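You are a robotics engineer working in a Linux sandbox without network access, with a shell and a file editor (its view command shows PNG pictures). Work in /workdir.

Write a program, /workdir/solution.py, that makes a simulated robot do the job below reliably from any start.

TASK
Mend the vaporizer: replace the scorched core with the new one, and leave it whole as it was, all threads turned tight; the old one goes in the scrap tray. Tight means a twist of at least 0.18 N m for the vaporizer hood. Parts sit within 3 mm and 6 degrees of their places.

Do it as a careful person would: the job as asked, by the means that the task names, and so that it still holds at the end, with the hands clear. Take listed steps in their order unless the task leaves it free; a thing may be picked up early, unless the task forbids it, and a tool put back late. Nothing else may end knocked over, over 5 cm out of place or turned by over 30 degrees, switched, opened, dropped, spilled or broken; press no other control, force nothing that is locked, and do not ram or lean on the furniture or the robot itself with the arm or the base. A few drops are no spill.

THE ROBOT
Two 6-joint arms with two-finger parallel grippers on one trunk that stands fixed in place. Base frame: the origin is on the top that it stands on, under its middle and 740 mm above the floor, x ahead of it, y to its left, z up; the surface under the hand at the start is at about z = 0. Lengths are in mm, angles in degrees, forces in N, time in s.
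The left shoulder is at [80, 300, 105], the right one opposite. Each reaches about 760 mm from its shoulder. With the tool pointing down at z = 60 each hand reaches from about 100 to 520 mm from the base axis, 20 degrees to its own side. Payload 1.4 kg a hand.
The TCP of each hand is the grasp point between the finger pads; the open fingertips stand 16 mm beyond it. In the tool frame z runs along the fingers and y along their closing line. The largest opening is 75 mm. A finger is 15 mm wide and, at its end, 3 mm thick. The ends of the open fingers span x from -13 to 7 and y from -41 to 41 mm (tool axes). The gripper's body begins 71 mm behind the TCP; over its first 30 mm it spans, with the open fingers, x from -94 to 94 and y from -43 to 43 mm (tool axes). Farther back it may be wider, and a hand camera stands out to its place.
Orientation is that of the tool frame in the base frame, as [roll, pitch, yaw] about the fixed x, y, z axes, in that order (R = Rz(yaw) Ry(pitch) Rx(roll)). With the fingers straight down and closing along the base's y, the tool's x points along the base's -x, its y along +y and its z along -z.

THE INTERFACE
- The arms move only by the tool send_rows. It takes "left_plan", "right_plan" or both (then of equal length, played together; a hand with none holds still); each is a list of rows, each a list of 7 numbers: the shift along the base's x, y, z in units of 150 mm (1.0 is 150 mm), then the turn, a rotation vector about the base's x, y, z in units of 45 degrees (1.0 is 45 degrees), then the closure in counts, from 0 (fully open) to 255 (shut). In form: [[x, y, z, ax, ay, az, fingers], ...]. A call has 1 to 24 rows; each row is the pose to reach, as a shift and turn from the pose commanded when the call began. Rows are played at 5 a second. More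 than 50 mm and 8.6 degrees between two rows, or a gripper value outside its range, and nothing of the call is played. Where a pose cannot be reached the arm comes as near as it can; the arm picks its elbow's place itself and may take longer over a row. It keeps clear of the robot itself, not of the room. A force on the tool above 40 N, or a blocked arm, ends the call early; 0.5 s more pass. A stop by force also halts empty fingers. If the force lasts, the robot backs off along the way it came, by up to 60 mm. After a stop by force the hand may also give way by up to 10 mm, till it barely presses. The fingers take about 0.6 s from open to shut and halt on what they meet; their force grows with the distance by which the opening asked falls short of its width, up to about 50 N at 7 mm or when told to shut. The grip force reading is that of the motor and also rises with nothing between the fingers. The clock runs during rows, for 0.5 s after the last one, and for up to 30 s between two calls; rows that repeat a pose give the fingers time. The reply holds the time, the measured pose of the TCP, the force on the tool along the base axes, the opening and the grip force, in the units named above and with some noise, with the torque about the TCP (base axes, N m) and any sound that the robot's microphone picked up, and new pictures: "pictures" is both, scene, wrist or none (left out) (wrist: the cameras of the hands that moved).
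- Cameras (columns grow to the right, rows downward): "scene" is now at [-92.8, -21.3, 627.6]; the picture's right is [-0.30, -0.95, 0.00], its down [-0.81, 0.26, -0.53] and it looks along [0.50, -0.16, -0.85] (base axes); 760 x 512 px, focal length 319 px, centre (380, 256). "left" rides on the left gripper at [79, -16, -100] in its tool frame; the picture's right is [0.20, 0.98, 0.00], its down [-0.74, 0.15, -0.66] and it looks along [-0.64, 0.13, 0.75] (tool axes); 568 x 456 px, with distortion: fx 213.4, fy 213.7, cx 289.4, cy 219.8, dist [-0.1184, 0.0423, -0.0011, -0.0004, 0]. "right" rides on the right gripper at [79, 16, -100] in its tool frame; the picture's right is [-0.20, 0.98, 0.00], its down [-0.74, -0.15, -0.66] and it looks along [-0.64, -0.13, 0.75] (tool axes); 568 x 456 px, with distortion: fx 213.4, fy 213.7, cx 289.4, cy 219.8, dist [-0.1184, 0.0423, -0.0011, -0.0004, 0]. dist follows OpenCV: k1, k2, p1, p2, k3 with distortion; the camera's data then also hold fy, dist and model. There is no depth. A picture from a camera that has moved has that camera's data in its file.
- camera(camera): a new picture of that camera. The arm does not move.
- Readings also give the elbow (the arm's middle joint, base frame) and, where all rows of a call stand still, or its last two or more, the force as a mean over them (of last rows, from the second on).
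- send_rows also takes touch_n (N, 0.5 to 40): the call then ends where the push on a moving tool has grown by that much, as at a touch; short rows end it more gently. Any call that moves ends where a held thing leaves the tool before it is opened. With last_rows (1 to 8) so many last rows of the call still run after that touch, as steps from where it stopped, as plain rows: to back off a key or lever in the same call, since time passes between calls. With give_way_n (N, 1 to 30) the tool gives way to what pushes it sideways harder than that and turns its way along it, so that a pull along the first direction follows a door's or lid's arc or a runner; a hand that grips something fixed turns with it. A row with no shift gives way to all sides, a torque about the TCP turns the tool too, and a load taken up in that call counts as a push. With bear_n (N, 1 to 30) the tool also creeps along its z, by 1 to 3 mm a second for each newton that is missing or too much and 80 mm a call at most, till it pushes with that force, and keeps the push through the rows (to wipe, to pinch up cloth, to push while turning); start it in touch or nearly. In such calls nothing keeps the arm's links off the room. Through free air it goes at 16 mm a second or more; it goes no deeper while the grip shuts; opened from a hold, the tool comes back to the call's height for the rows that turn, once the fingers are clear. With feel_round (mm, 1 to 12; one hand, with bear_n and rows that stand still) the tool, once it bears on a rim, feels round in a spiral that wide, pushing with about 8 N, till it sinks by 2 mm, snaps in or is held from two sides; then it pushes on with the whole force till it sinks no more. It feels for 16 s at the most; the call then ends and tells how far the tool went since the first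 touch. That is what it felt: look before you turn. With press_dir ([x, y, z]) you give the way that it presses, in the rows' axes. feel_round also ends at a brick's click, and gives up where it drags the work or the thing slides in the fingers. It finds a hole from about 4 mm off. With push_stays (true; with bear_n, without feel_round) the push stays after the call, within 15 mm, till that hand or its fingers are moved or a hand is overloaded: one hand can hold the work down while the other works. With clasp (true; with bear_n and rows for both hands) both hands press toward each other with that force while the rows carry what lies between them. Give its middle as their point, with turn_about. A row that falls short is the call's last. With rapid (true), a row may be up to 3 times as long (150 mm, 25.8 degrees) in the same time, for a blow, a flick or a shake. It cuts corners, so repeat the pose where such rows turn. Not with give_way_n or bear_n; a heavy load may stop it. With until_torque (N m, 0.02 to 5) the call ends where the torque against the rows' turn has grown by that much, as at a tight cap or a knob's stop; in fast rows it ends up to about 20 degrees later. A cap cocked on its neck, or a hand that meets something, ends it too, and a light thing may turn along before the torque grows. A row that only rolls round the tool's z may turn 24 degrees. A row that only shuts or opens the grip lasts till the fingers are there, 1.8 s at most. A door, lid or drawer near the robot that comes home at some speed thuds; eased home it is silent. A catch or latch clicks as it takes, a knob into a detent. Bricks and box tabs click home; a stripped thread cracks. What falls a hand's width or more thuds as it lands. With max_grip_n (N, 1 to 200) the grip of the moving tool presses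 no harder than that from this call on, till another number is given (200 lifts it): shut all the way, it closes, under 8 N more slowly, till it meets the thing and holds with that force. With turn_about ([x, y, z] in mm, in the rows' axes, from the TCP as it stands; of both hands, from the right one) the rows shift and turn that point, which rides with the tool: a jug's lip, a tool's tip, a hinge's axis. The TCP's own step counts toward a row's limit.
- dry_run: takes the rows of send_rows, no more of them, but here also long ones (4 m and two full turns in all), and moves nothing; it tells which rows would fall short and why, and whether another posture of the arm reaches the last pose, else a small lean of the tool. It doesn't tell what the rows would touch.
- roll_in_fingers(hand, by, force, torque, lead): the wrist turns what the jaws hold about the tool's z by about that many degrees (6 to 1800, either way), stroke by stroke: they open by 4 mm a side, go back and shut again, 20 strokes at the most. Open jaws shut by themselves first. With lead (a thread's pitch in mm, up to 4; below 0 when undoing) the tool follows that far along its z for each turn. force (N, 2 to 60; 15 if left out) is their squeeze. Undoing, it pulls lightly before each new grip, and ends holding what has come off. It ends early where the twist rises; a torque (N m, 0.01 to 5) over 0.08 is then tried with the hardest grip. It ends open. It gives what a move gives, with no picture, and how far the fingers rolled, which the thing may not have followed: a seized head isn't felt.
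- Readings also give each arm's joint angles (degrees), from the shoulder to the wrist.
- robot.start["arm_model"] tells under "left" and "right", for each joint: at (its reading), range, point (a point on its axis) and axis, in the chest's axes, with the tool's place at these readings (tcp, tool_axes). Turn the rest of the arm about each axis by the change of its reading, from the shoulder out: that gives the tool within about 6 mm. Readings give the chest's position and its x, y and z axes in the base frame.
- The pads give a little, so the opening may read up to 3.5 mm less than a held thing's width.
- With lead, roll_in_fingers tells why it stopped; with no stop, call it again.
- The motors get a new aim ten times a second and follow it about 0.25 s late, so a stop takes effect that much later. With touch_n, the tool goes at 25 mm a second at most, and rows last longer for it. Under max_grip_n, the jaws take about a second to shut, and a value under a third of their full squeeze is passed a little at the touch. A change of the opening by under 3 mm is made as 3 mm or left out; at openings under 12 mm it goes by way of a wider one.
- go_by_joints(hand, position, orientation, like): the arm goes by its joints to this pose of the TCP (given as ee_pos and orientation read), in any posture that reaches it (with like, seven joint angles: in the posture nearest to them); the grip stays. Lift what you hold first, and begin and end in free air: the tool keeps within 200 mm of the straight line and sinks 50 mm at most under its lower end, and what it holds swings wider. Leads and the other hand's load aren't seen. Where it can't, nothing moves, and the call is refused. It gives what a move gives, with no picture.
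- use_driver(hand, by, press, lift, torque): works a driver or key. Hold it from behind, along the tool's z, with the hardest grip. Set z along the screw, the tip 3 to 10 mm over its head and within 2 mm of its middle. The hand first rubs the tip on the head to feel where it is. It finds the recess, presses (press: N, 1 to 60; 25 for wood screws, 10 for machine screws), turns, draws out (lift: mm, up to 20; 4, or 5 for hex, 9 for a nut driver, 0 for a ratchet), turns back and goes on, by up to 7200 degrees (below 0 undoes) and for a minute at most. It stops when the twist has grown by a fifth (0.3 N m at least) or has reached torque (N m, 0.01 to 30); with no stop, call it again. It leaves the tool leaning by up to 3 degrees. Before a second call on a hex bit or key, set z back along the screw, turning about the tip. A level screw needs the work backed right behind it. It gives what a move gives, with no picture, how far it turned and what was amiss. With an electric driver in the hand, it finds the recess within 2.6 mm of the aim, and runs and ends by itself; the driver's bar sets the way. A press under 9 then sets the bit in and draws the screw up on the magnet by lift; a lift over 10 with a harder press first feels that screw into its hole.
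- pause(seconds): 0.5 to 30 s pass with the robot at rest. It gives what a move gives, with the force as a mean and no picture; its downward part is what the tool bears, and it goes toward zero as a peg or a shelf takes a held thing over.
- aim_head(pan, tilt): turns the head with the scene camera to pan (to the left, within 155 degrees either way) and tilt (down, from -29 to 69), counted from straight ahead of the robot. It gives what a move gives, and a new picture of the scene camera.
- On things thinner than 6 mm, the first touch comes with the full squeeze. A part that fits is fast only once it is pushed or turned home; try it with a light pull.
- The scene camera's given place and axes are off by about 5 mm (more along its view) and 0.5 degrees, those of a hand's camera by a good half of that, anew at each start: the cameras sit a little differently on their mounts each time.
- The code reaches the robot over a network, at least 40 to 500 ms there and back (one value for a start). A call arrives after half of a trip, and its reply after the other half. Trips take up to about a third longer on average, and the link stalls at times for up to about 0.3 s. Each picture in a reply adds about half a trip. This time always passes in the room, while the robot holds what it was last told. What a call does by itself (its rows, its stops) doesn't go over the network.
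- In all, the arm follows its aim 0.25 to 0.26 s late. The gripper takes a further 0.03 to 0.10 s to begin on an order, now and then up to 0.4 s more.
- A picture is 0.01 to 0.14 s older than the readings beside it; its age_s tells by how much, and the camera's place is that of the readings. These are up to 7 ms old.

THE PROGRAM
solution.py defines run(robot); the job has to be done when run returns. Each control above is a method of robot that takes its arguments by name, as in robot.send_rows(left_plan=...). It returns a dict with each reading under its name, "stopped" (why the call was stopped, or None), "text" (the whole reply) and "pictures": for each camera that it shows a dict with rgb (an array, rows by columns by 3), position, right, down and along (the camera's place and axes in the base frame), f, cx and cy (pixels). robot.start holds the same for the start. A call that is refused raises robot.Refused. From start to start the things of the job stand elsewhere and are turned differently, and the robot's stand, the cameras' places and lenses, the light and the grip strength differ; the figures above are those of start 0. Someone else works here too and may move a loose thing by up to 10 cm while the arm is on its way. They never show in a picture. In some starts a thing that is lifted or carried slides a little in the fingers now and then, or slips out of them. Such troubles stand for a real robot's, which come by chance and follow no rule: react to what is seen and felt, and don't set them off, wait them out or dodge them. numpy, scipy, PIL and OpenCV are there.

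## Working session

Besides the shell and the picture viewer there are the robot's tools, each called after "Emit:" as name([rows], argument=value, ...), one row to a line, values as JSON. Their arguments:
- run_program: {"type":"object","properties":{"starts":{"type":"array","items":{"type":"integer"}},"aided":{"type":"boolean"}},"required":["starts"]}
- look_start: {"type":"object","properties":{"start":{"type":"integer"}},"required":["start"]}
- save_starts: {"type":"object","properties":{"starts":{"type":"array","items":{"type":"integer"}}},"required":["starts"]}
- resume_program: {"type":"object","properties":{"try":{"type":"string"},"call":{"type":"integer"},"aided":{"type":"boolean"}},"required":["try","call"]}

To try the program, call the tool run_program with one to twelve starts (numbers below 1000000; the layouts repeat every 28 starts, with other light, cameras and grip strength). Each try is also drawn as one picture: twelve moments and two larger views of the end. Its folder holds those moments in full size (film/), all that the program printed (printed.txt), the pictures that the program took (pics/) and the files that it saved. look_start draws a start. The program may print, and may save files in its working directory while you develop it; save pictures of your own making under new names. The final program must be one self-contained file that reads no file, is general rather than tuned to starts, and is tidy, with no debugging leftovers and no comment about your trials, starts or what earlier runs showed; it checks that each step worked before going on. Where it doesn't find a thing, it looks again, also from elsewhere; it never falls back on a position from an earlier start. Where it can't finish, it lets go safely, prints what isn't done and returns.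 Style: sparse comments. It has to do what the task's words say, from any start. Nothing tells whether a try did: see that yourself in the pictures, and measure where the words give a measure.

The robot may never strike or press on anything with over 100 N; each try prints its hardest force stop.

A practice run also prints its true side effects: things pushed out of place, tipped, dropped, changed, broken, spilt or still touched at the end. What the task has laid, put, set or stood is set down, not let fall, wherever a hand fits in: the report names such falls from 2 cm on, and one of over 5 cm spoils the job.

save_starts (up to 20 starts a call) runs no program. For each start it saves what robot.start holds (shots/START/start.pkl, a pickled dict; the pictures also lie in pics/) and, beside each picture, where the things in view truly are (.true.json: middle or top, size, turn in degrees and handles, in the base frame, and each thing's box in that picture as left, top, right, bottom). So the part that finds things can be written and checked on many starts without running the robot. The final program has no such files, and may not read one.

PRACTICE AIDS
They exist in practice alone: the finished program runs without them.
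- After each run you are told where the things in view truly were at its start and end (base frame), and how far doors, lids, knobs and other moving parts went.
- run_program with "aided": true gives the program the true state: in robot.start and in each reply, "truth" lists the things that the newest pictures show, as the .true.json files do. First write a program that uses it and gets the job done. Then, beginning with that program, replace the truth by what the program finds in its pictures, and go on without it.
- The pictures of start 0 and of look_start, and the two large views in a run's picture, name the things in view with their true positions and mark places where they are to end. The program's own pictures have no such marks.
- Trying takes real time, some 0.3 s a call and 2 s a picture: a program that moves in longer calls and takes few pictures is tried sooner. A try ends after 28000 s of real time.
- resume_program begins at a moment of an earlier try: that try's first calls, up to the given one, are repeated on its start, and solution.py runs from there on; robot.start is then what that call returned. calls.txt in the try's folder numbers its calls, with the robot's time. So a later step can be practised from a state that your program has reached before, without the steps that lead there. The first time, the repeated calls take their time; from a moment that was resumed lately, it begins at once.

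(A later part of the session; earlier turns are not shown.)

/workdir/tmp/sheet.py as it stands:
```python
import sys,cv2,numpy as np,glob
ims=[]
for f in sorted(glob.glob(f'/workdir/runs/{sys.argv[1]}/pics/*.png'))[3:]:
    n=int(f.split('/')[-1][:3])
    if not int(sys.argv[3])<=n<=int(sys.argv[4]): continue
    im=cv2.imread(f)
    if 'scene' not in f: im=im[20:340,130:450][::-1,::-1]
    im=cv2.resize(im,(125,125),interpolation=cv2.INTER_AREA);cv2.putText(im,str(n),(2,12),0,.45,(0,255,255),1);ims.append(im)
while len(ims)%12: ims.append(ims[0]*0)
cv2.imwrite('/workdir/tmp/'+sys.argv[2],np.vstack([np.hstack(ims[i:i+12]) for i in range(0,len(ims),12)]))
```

View /workdir/tmp/b321.png

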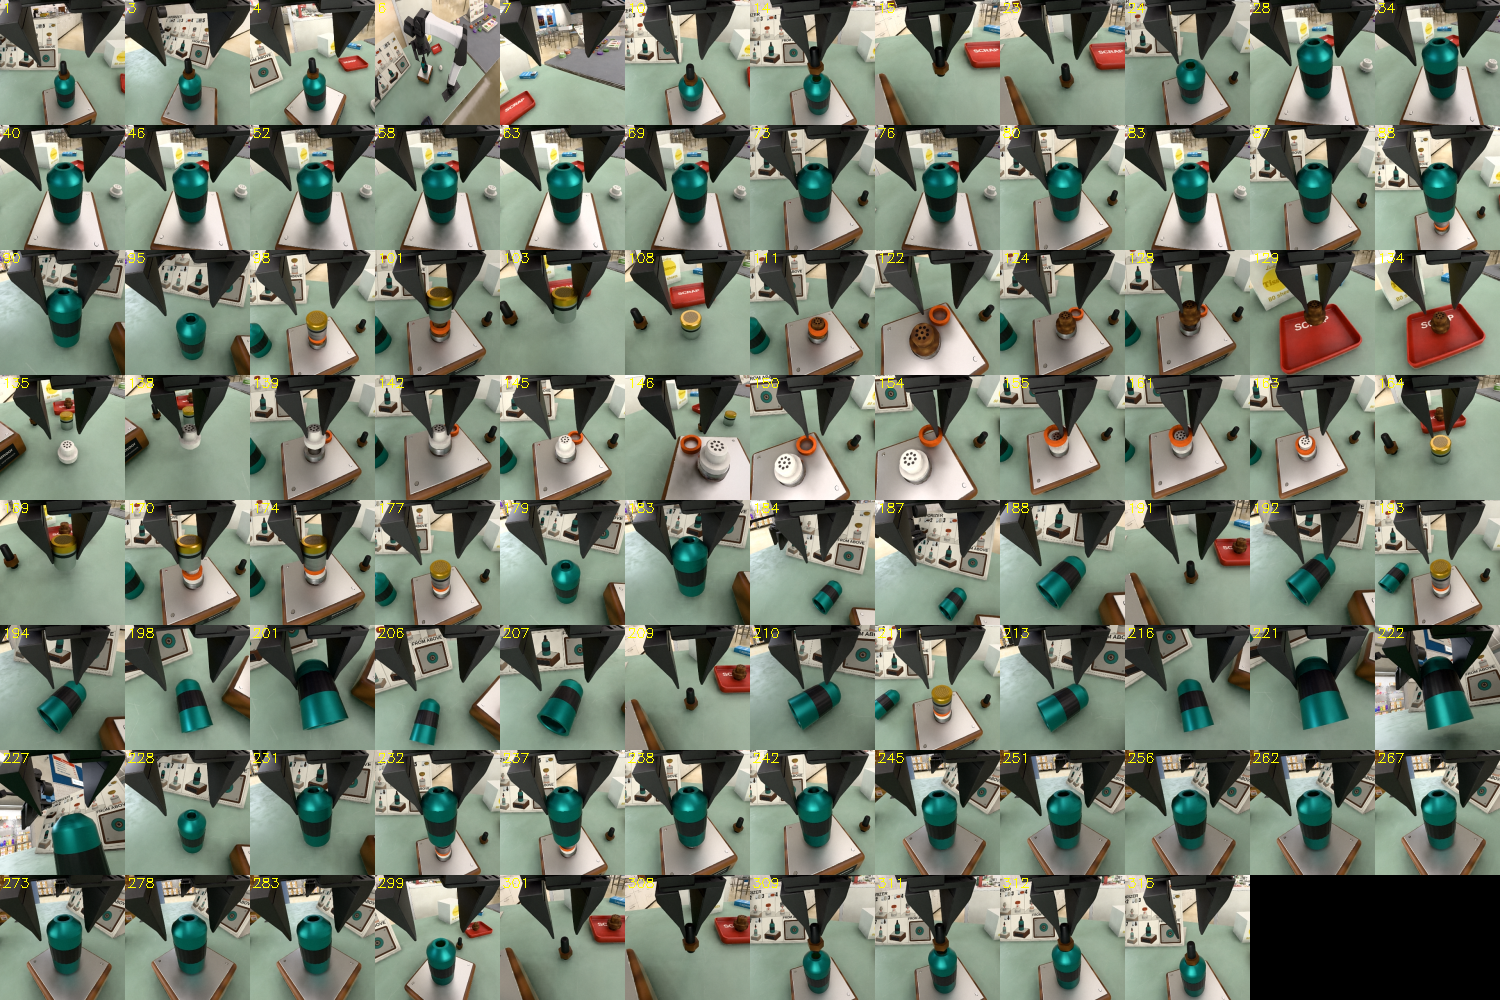

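View /workdir/tmp/b323.png

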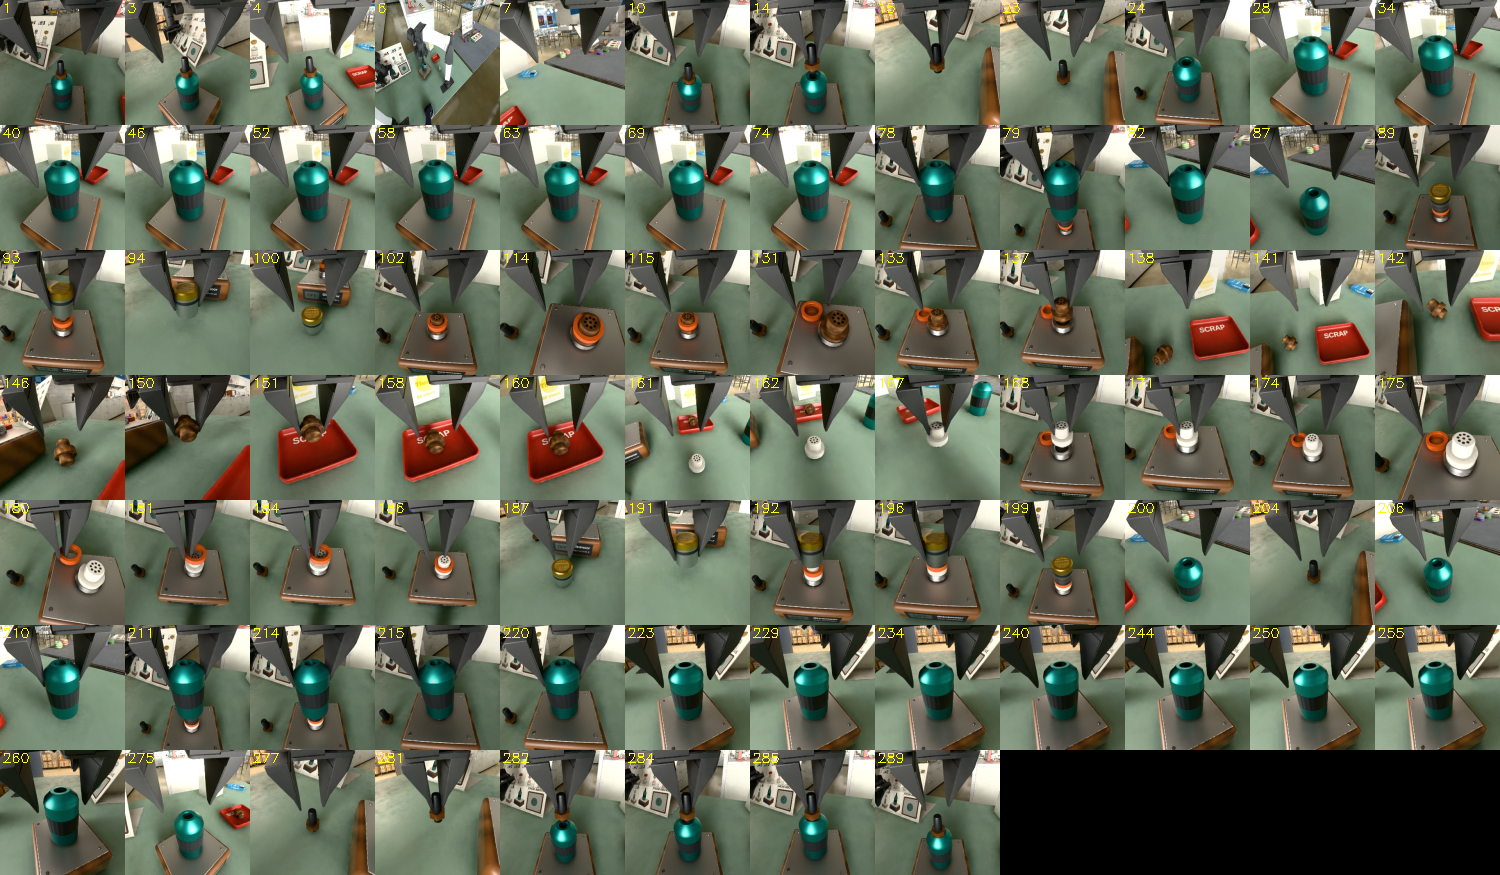

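View /workdir/tmp/b312.png

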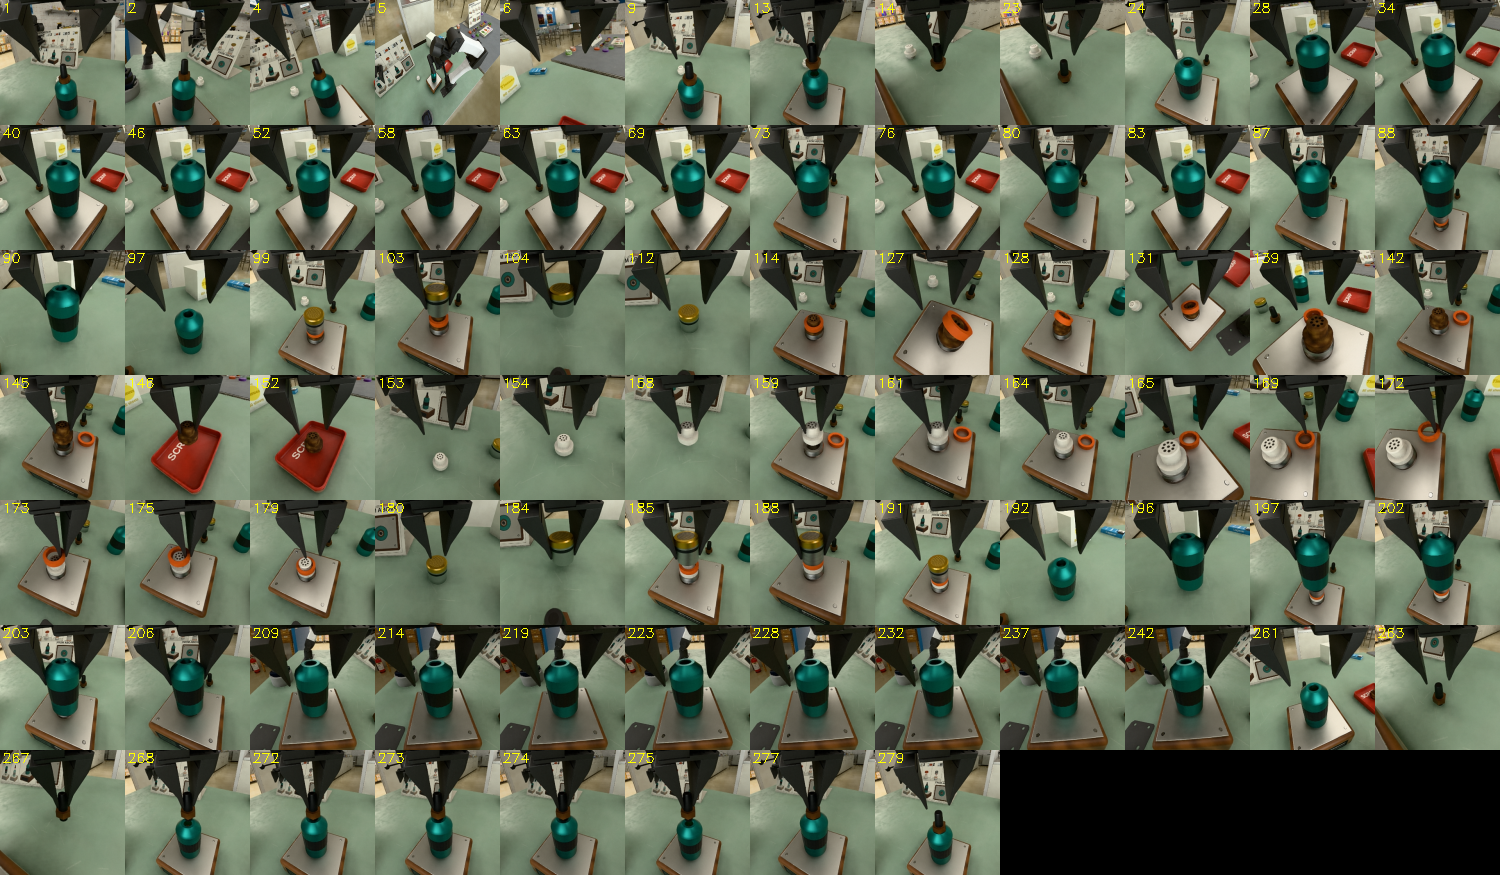

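```bash
cd /workdir && for s in 313 314 316 317 318 319 320 322; do python3 tmp/sheet.py 044_start$s b$s.png 0 999; done; python3 - <<'E'
import cv2,numpy as np
for k,g in enumerate([(313,314),(316,317),(318,319),(320,322)]):
    a=[cv2.imread(f'/workdir/tmp/b{s}.png') for s in g]
    im=np.vstack([a[0],np.full((10,1500,3),255,np.uint8),a[1]])
    cv2.imwrite(f'/workdir/tmp/pair{k}.png',im); print(im.shape)
E
```

```text
(1510, 1500, 3)
(1635, 1500, 3)
(1760, 1500, 3)
(1635, 1500, 3)
```

View /workdir/tmp/pair0.png

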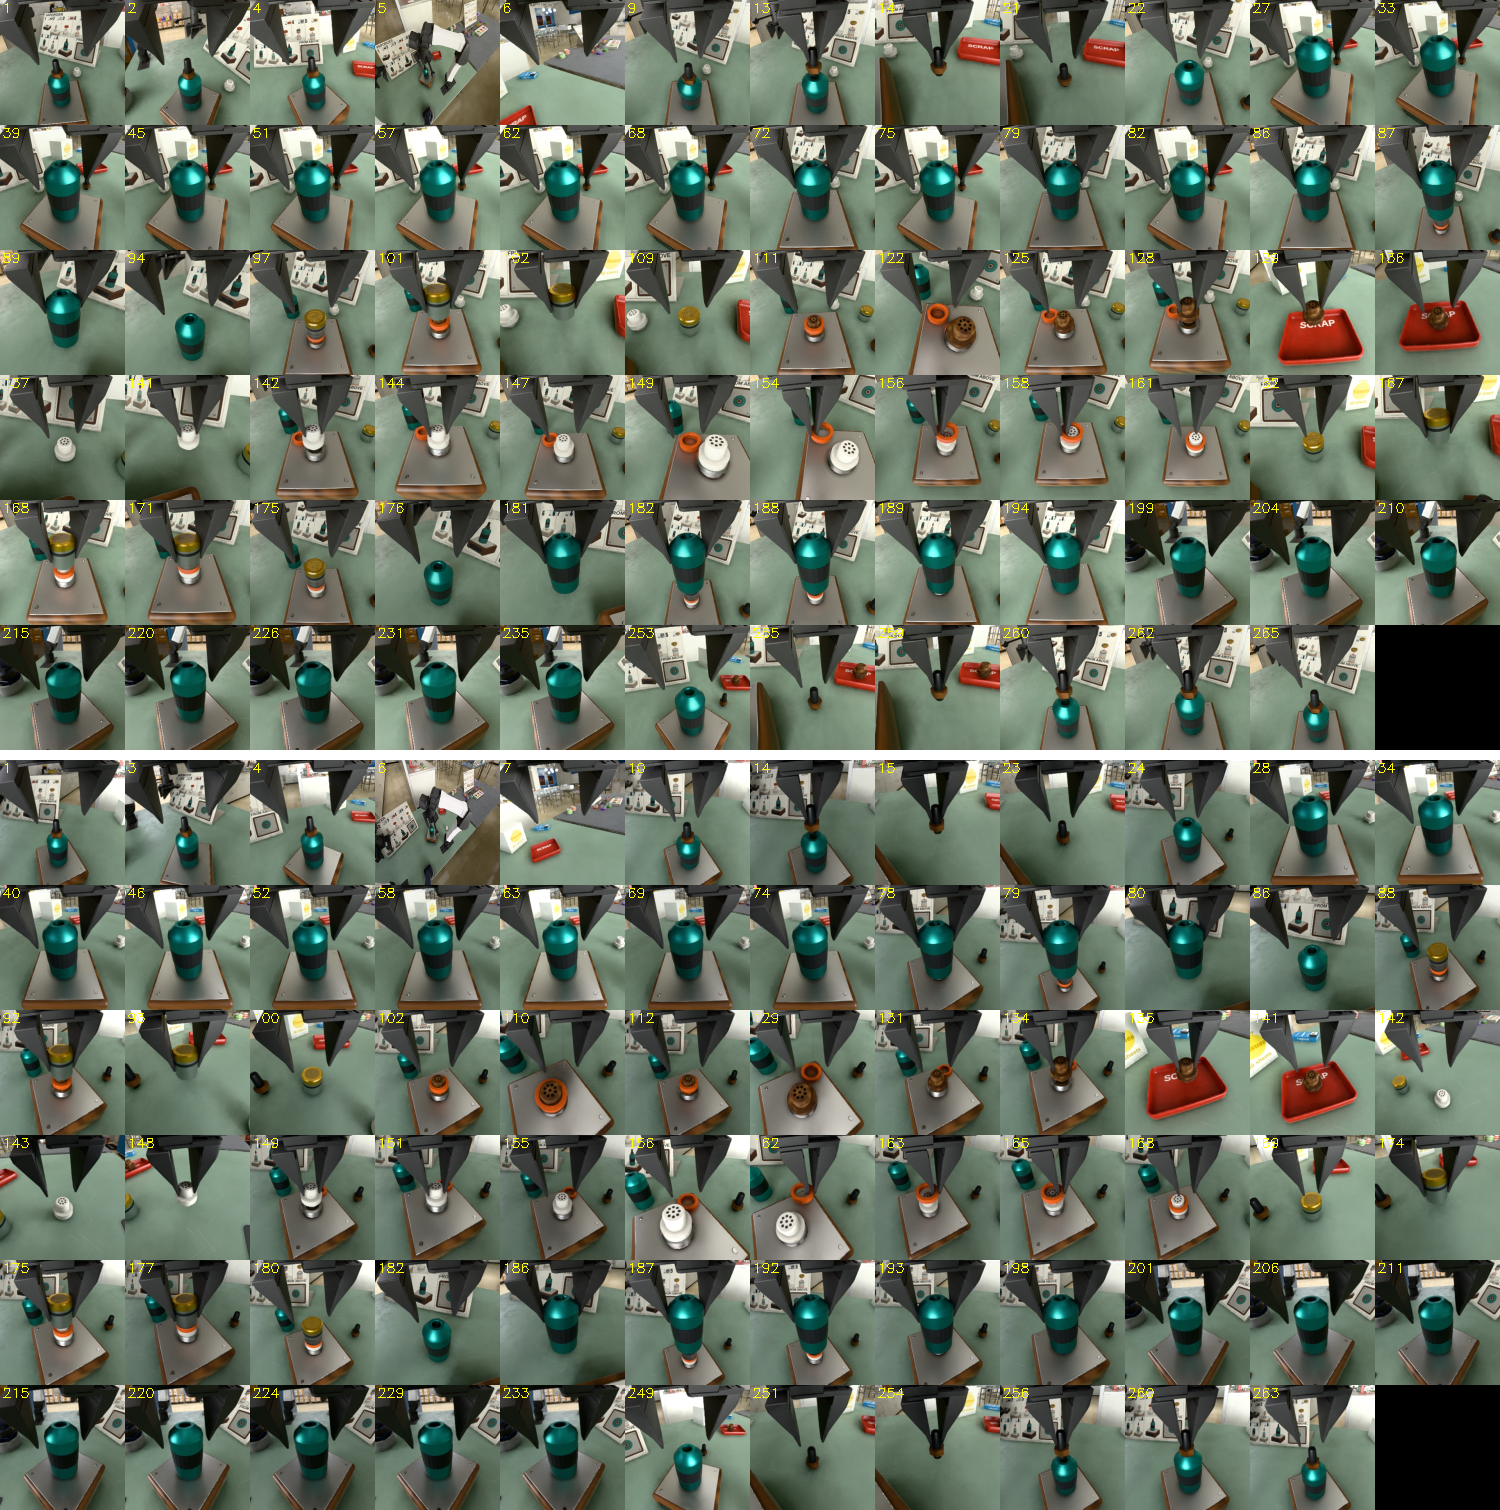

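View /workdir/tmp/pair1.png

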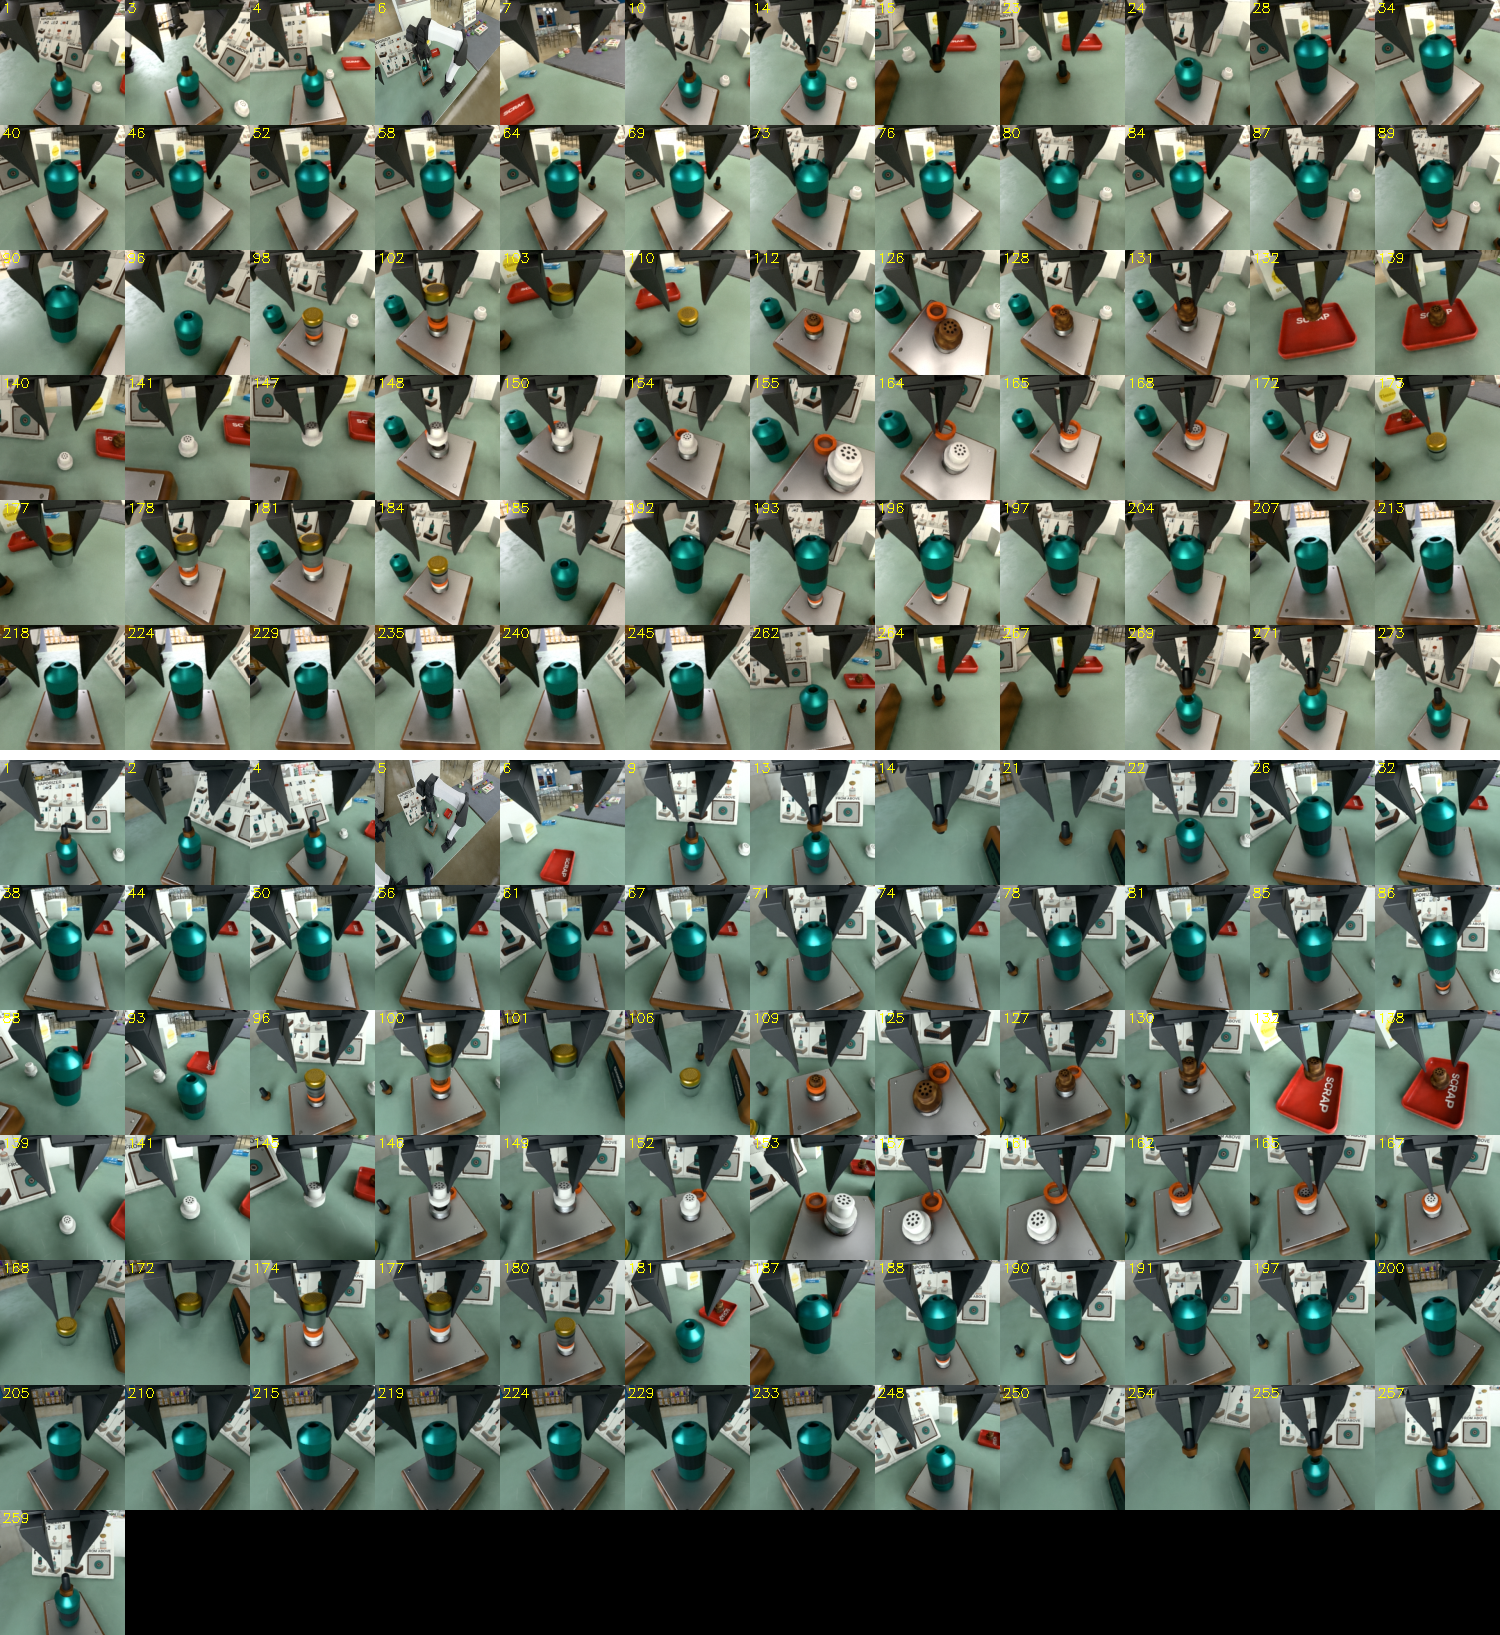

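View /workdir/tmp/pair2.png

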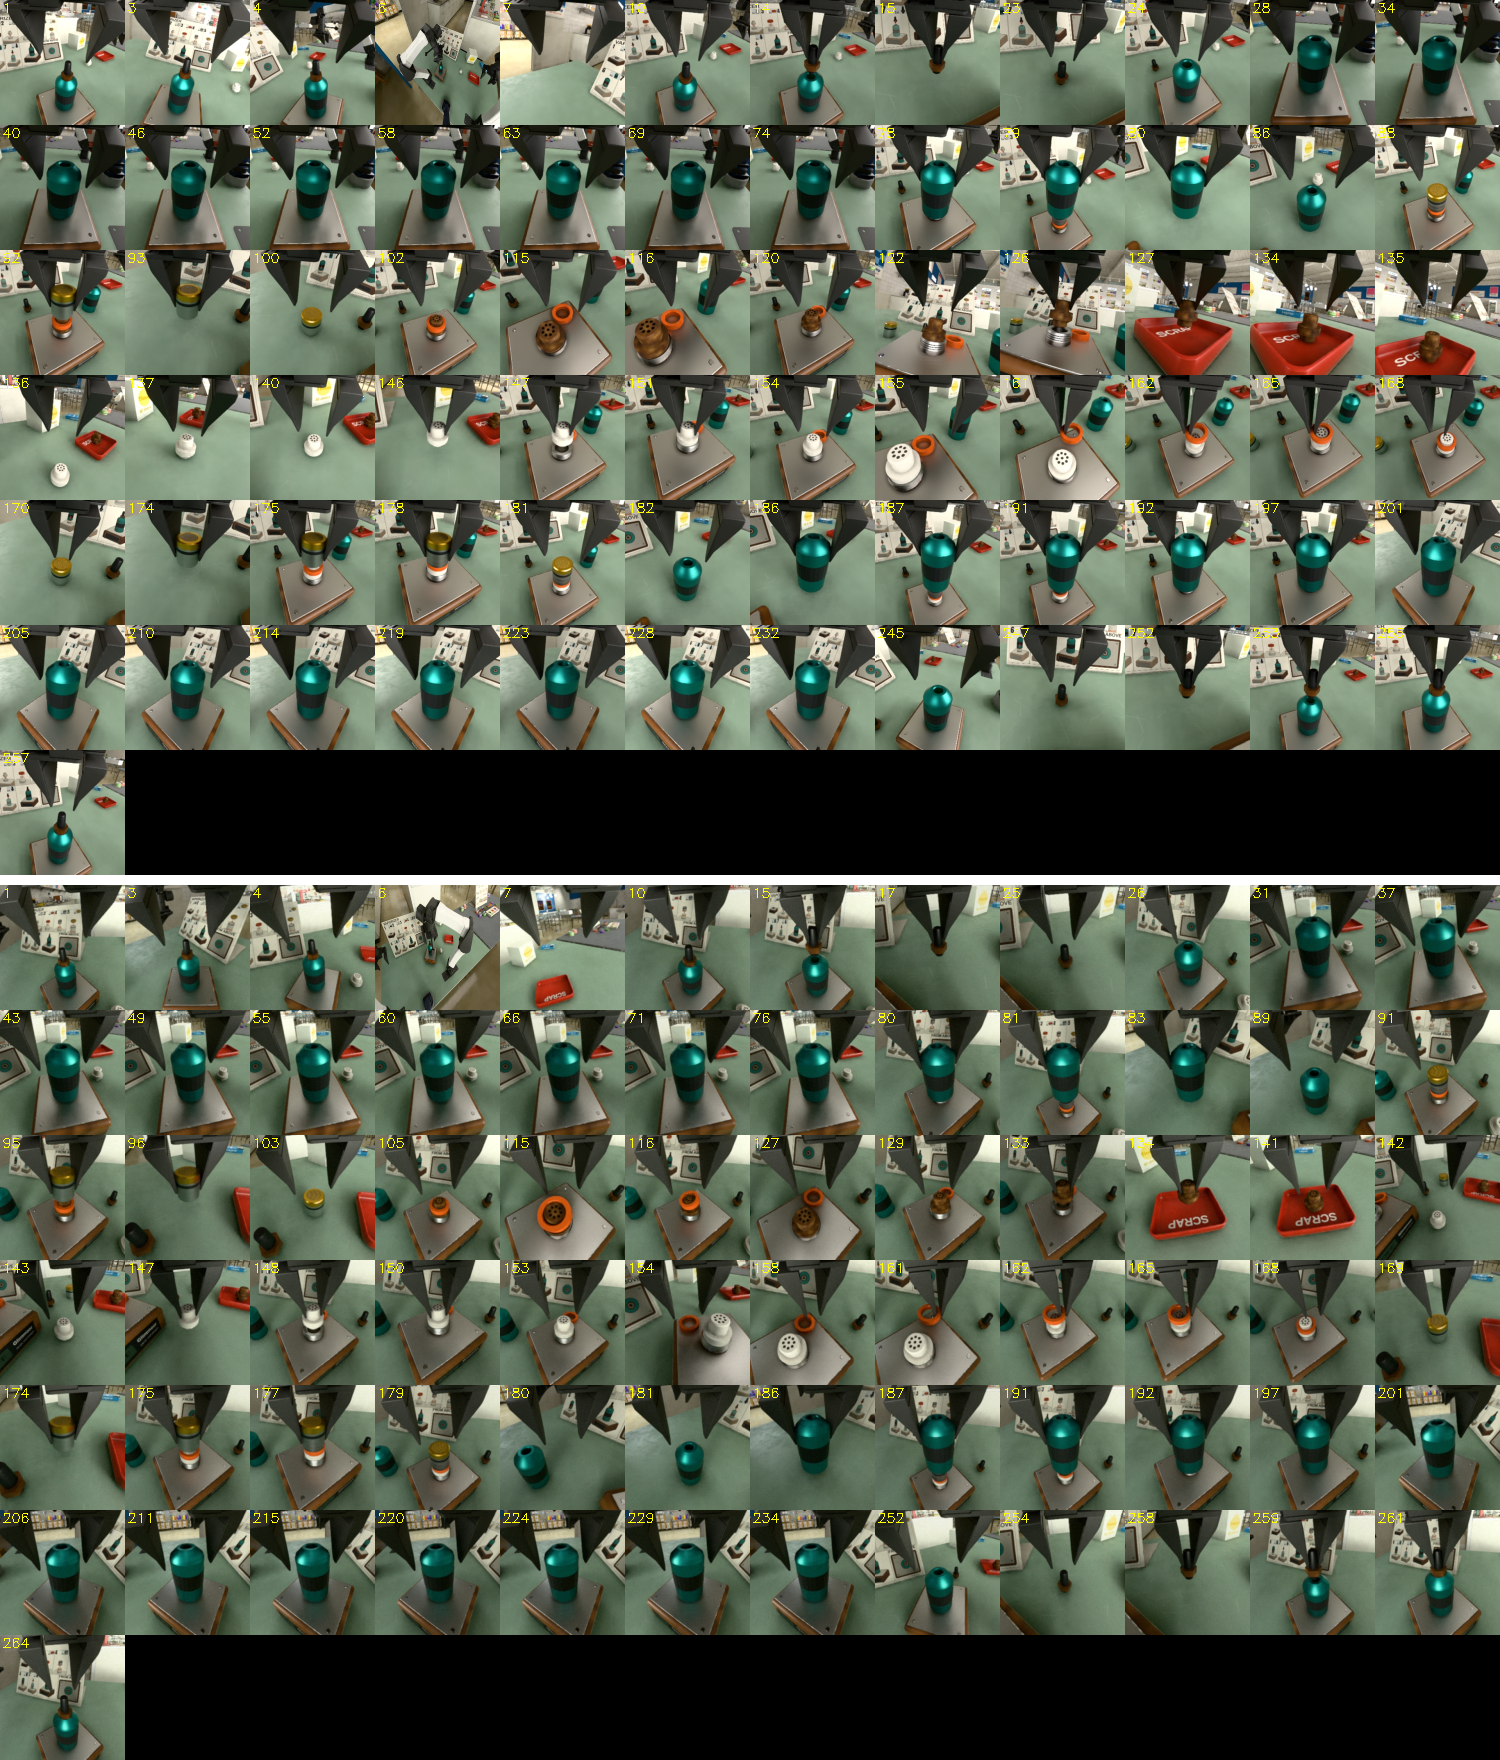

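View /workdir/tmp/pair3.png

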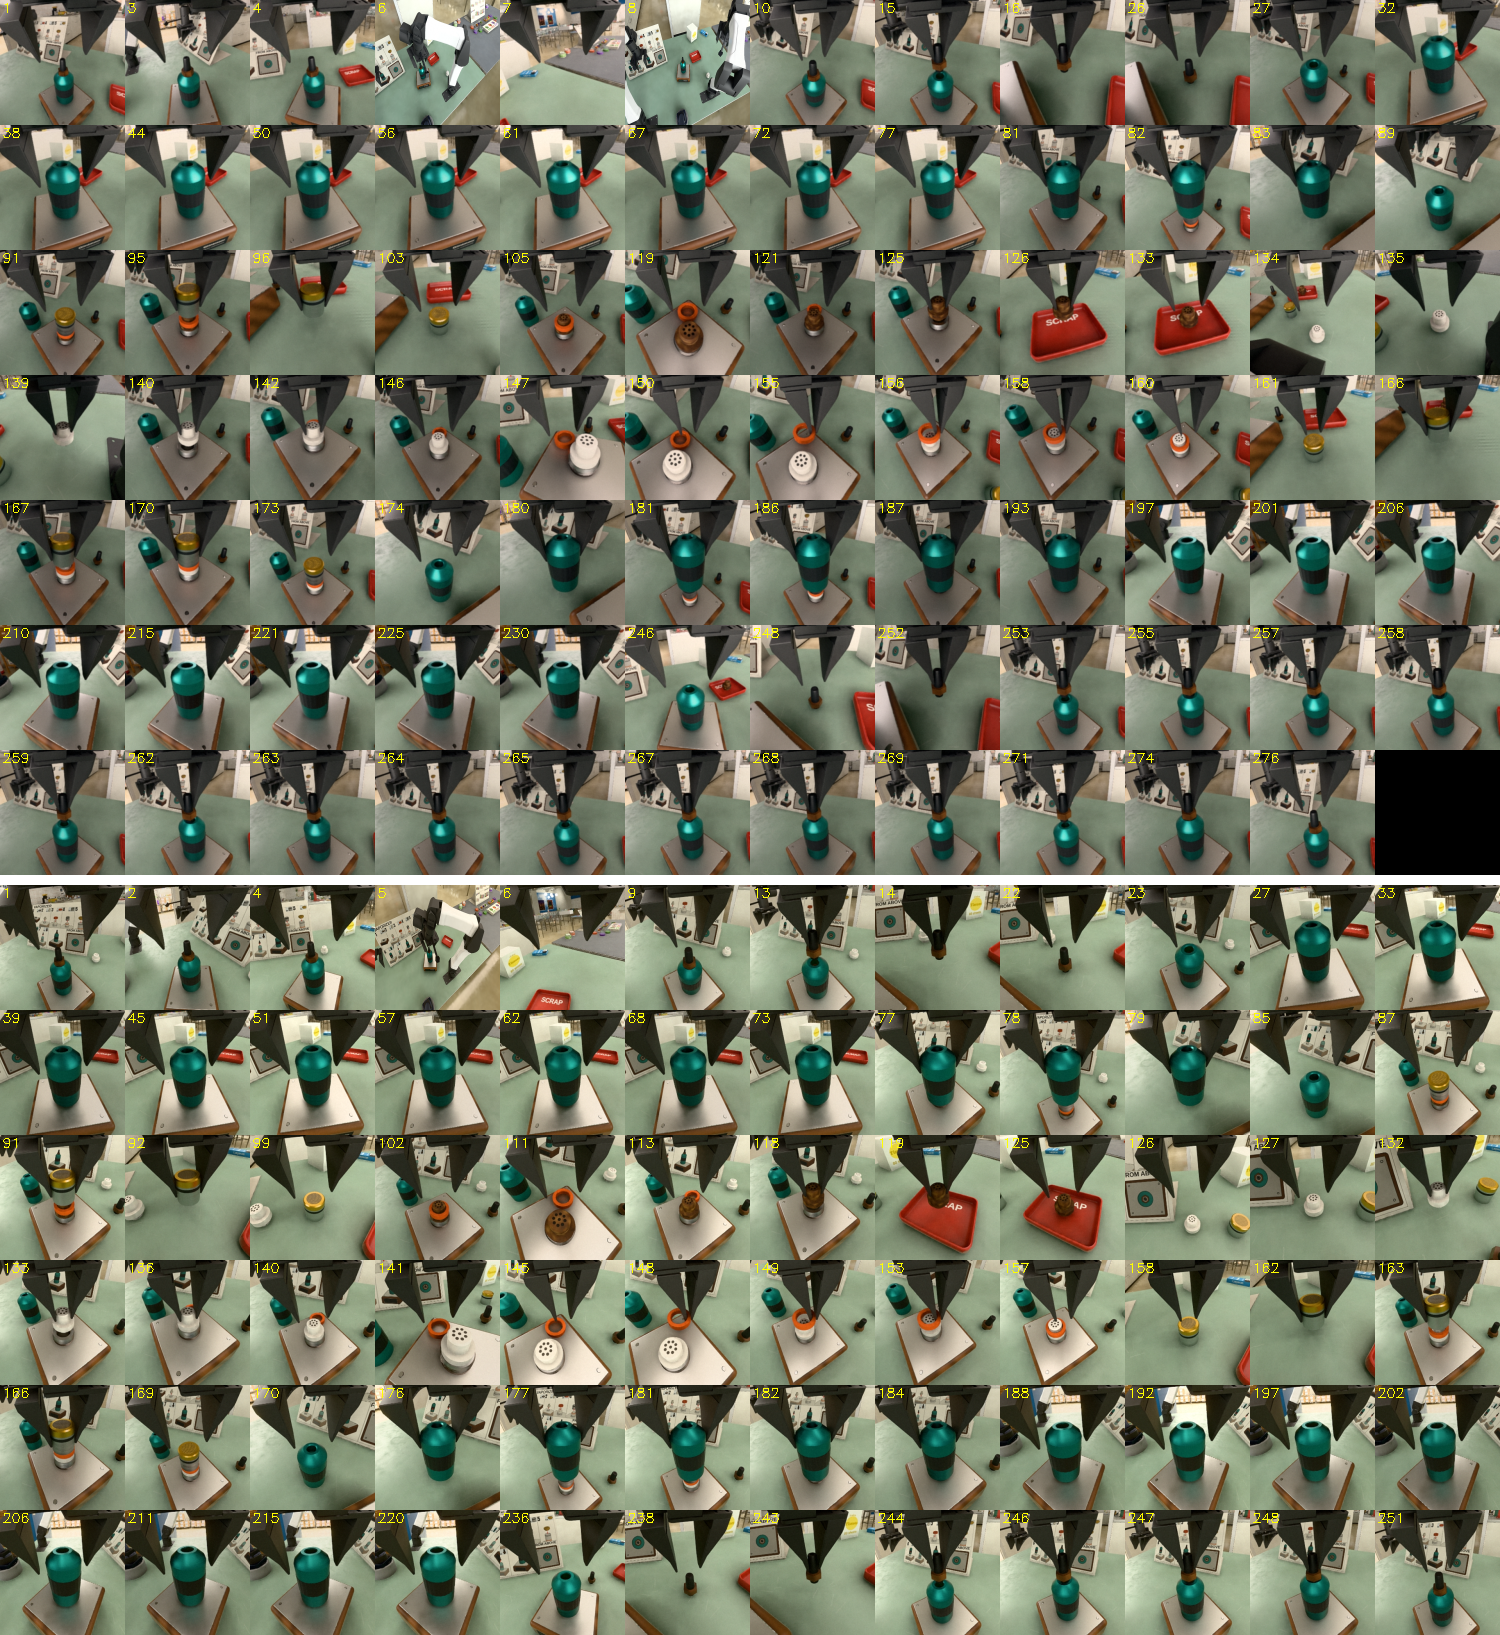

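```bash
cd /workdir && cmp solution.py runs/044_start323/solution.py && echo "identical to the tested file" && python3 -m py_compile solution.py && grep -nE "open\(|pickle|truth|imwrite|imread|np\.load|np\.save" solution.py; grep -nE "^(import|from) " solution.py; grep -n "print(" solution.py; cat runs/044_start*/printed.txt | wc -c
```

```text
identical to the tested file
6:from contextlib import suppress
7:from functools import cached_property
8:from itertools import product
9:from typing import NamedTuple
11:import cv2
12:import numpy as np
13:from numpy.linalg import inv, norm
14:from scipy import ndimage
15:from scipy.spatial import ConvexHull
16:from scipy.spatial.distance import cdist
17:from scipy.spatial.transform import Rotation as Rot
1853:        print(f'Stopped: {trouble}. Not done:', ', '.join(f'{part.name} {words[goal]}' for part, goal in steps))
0
```

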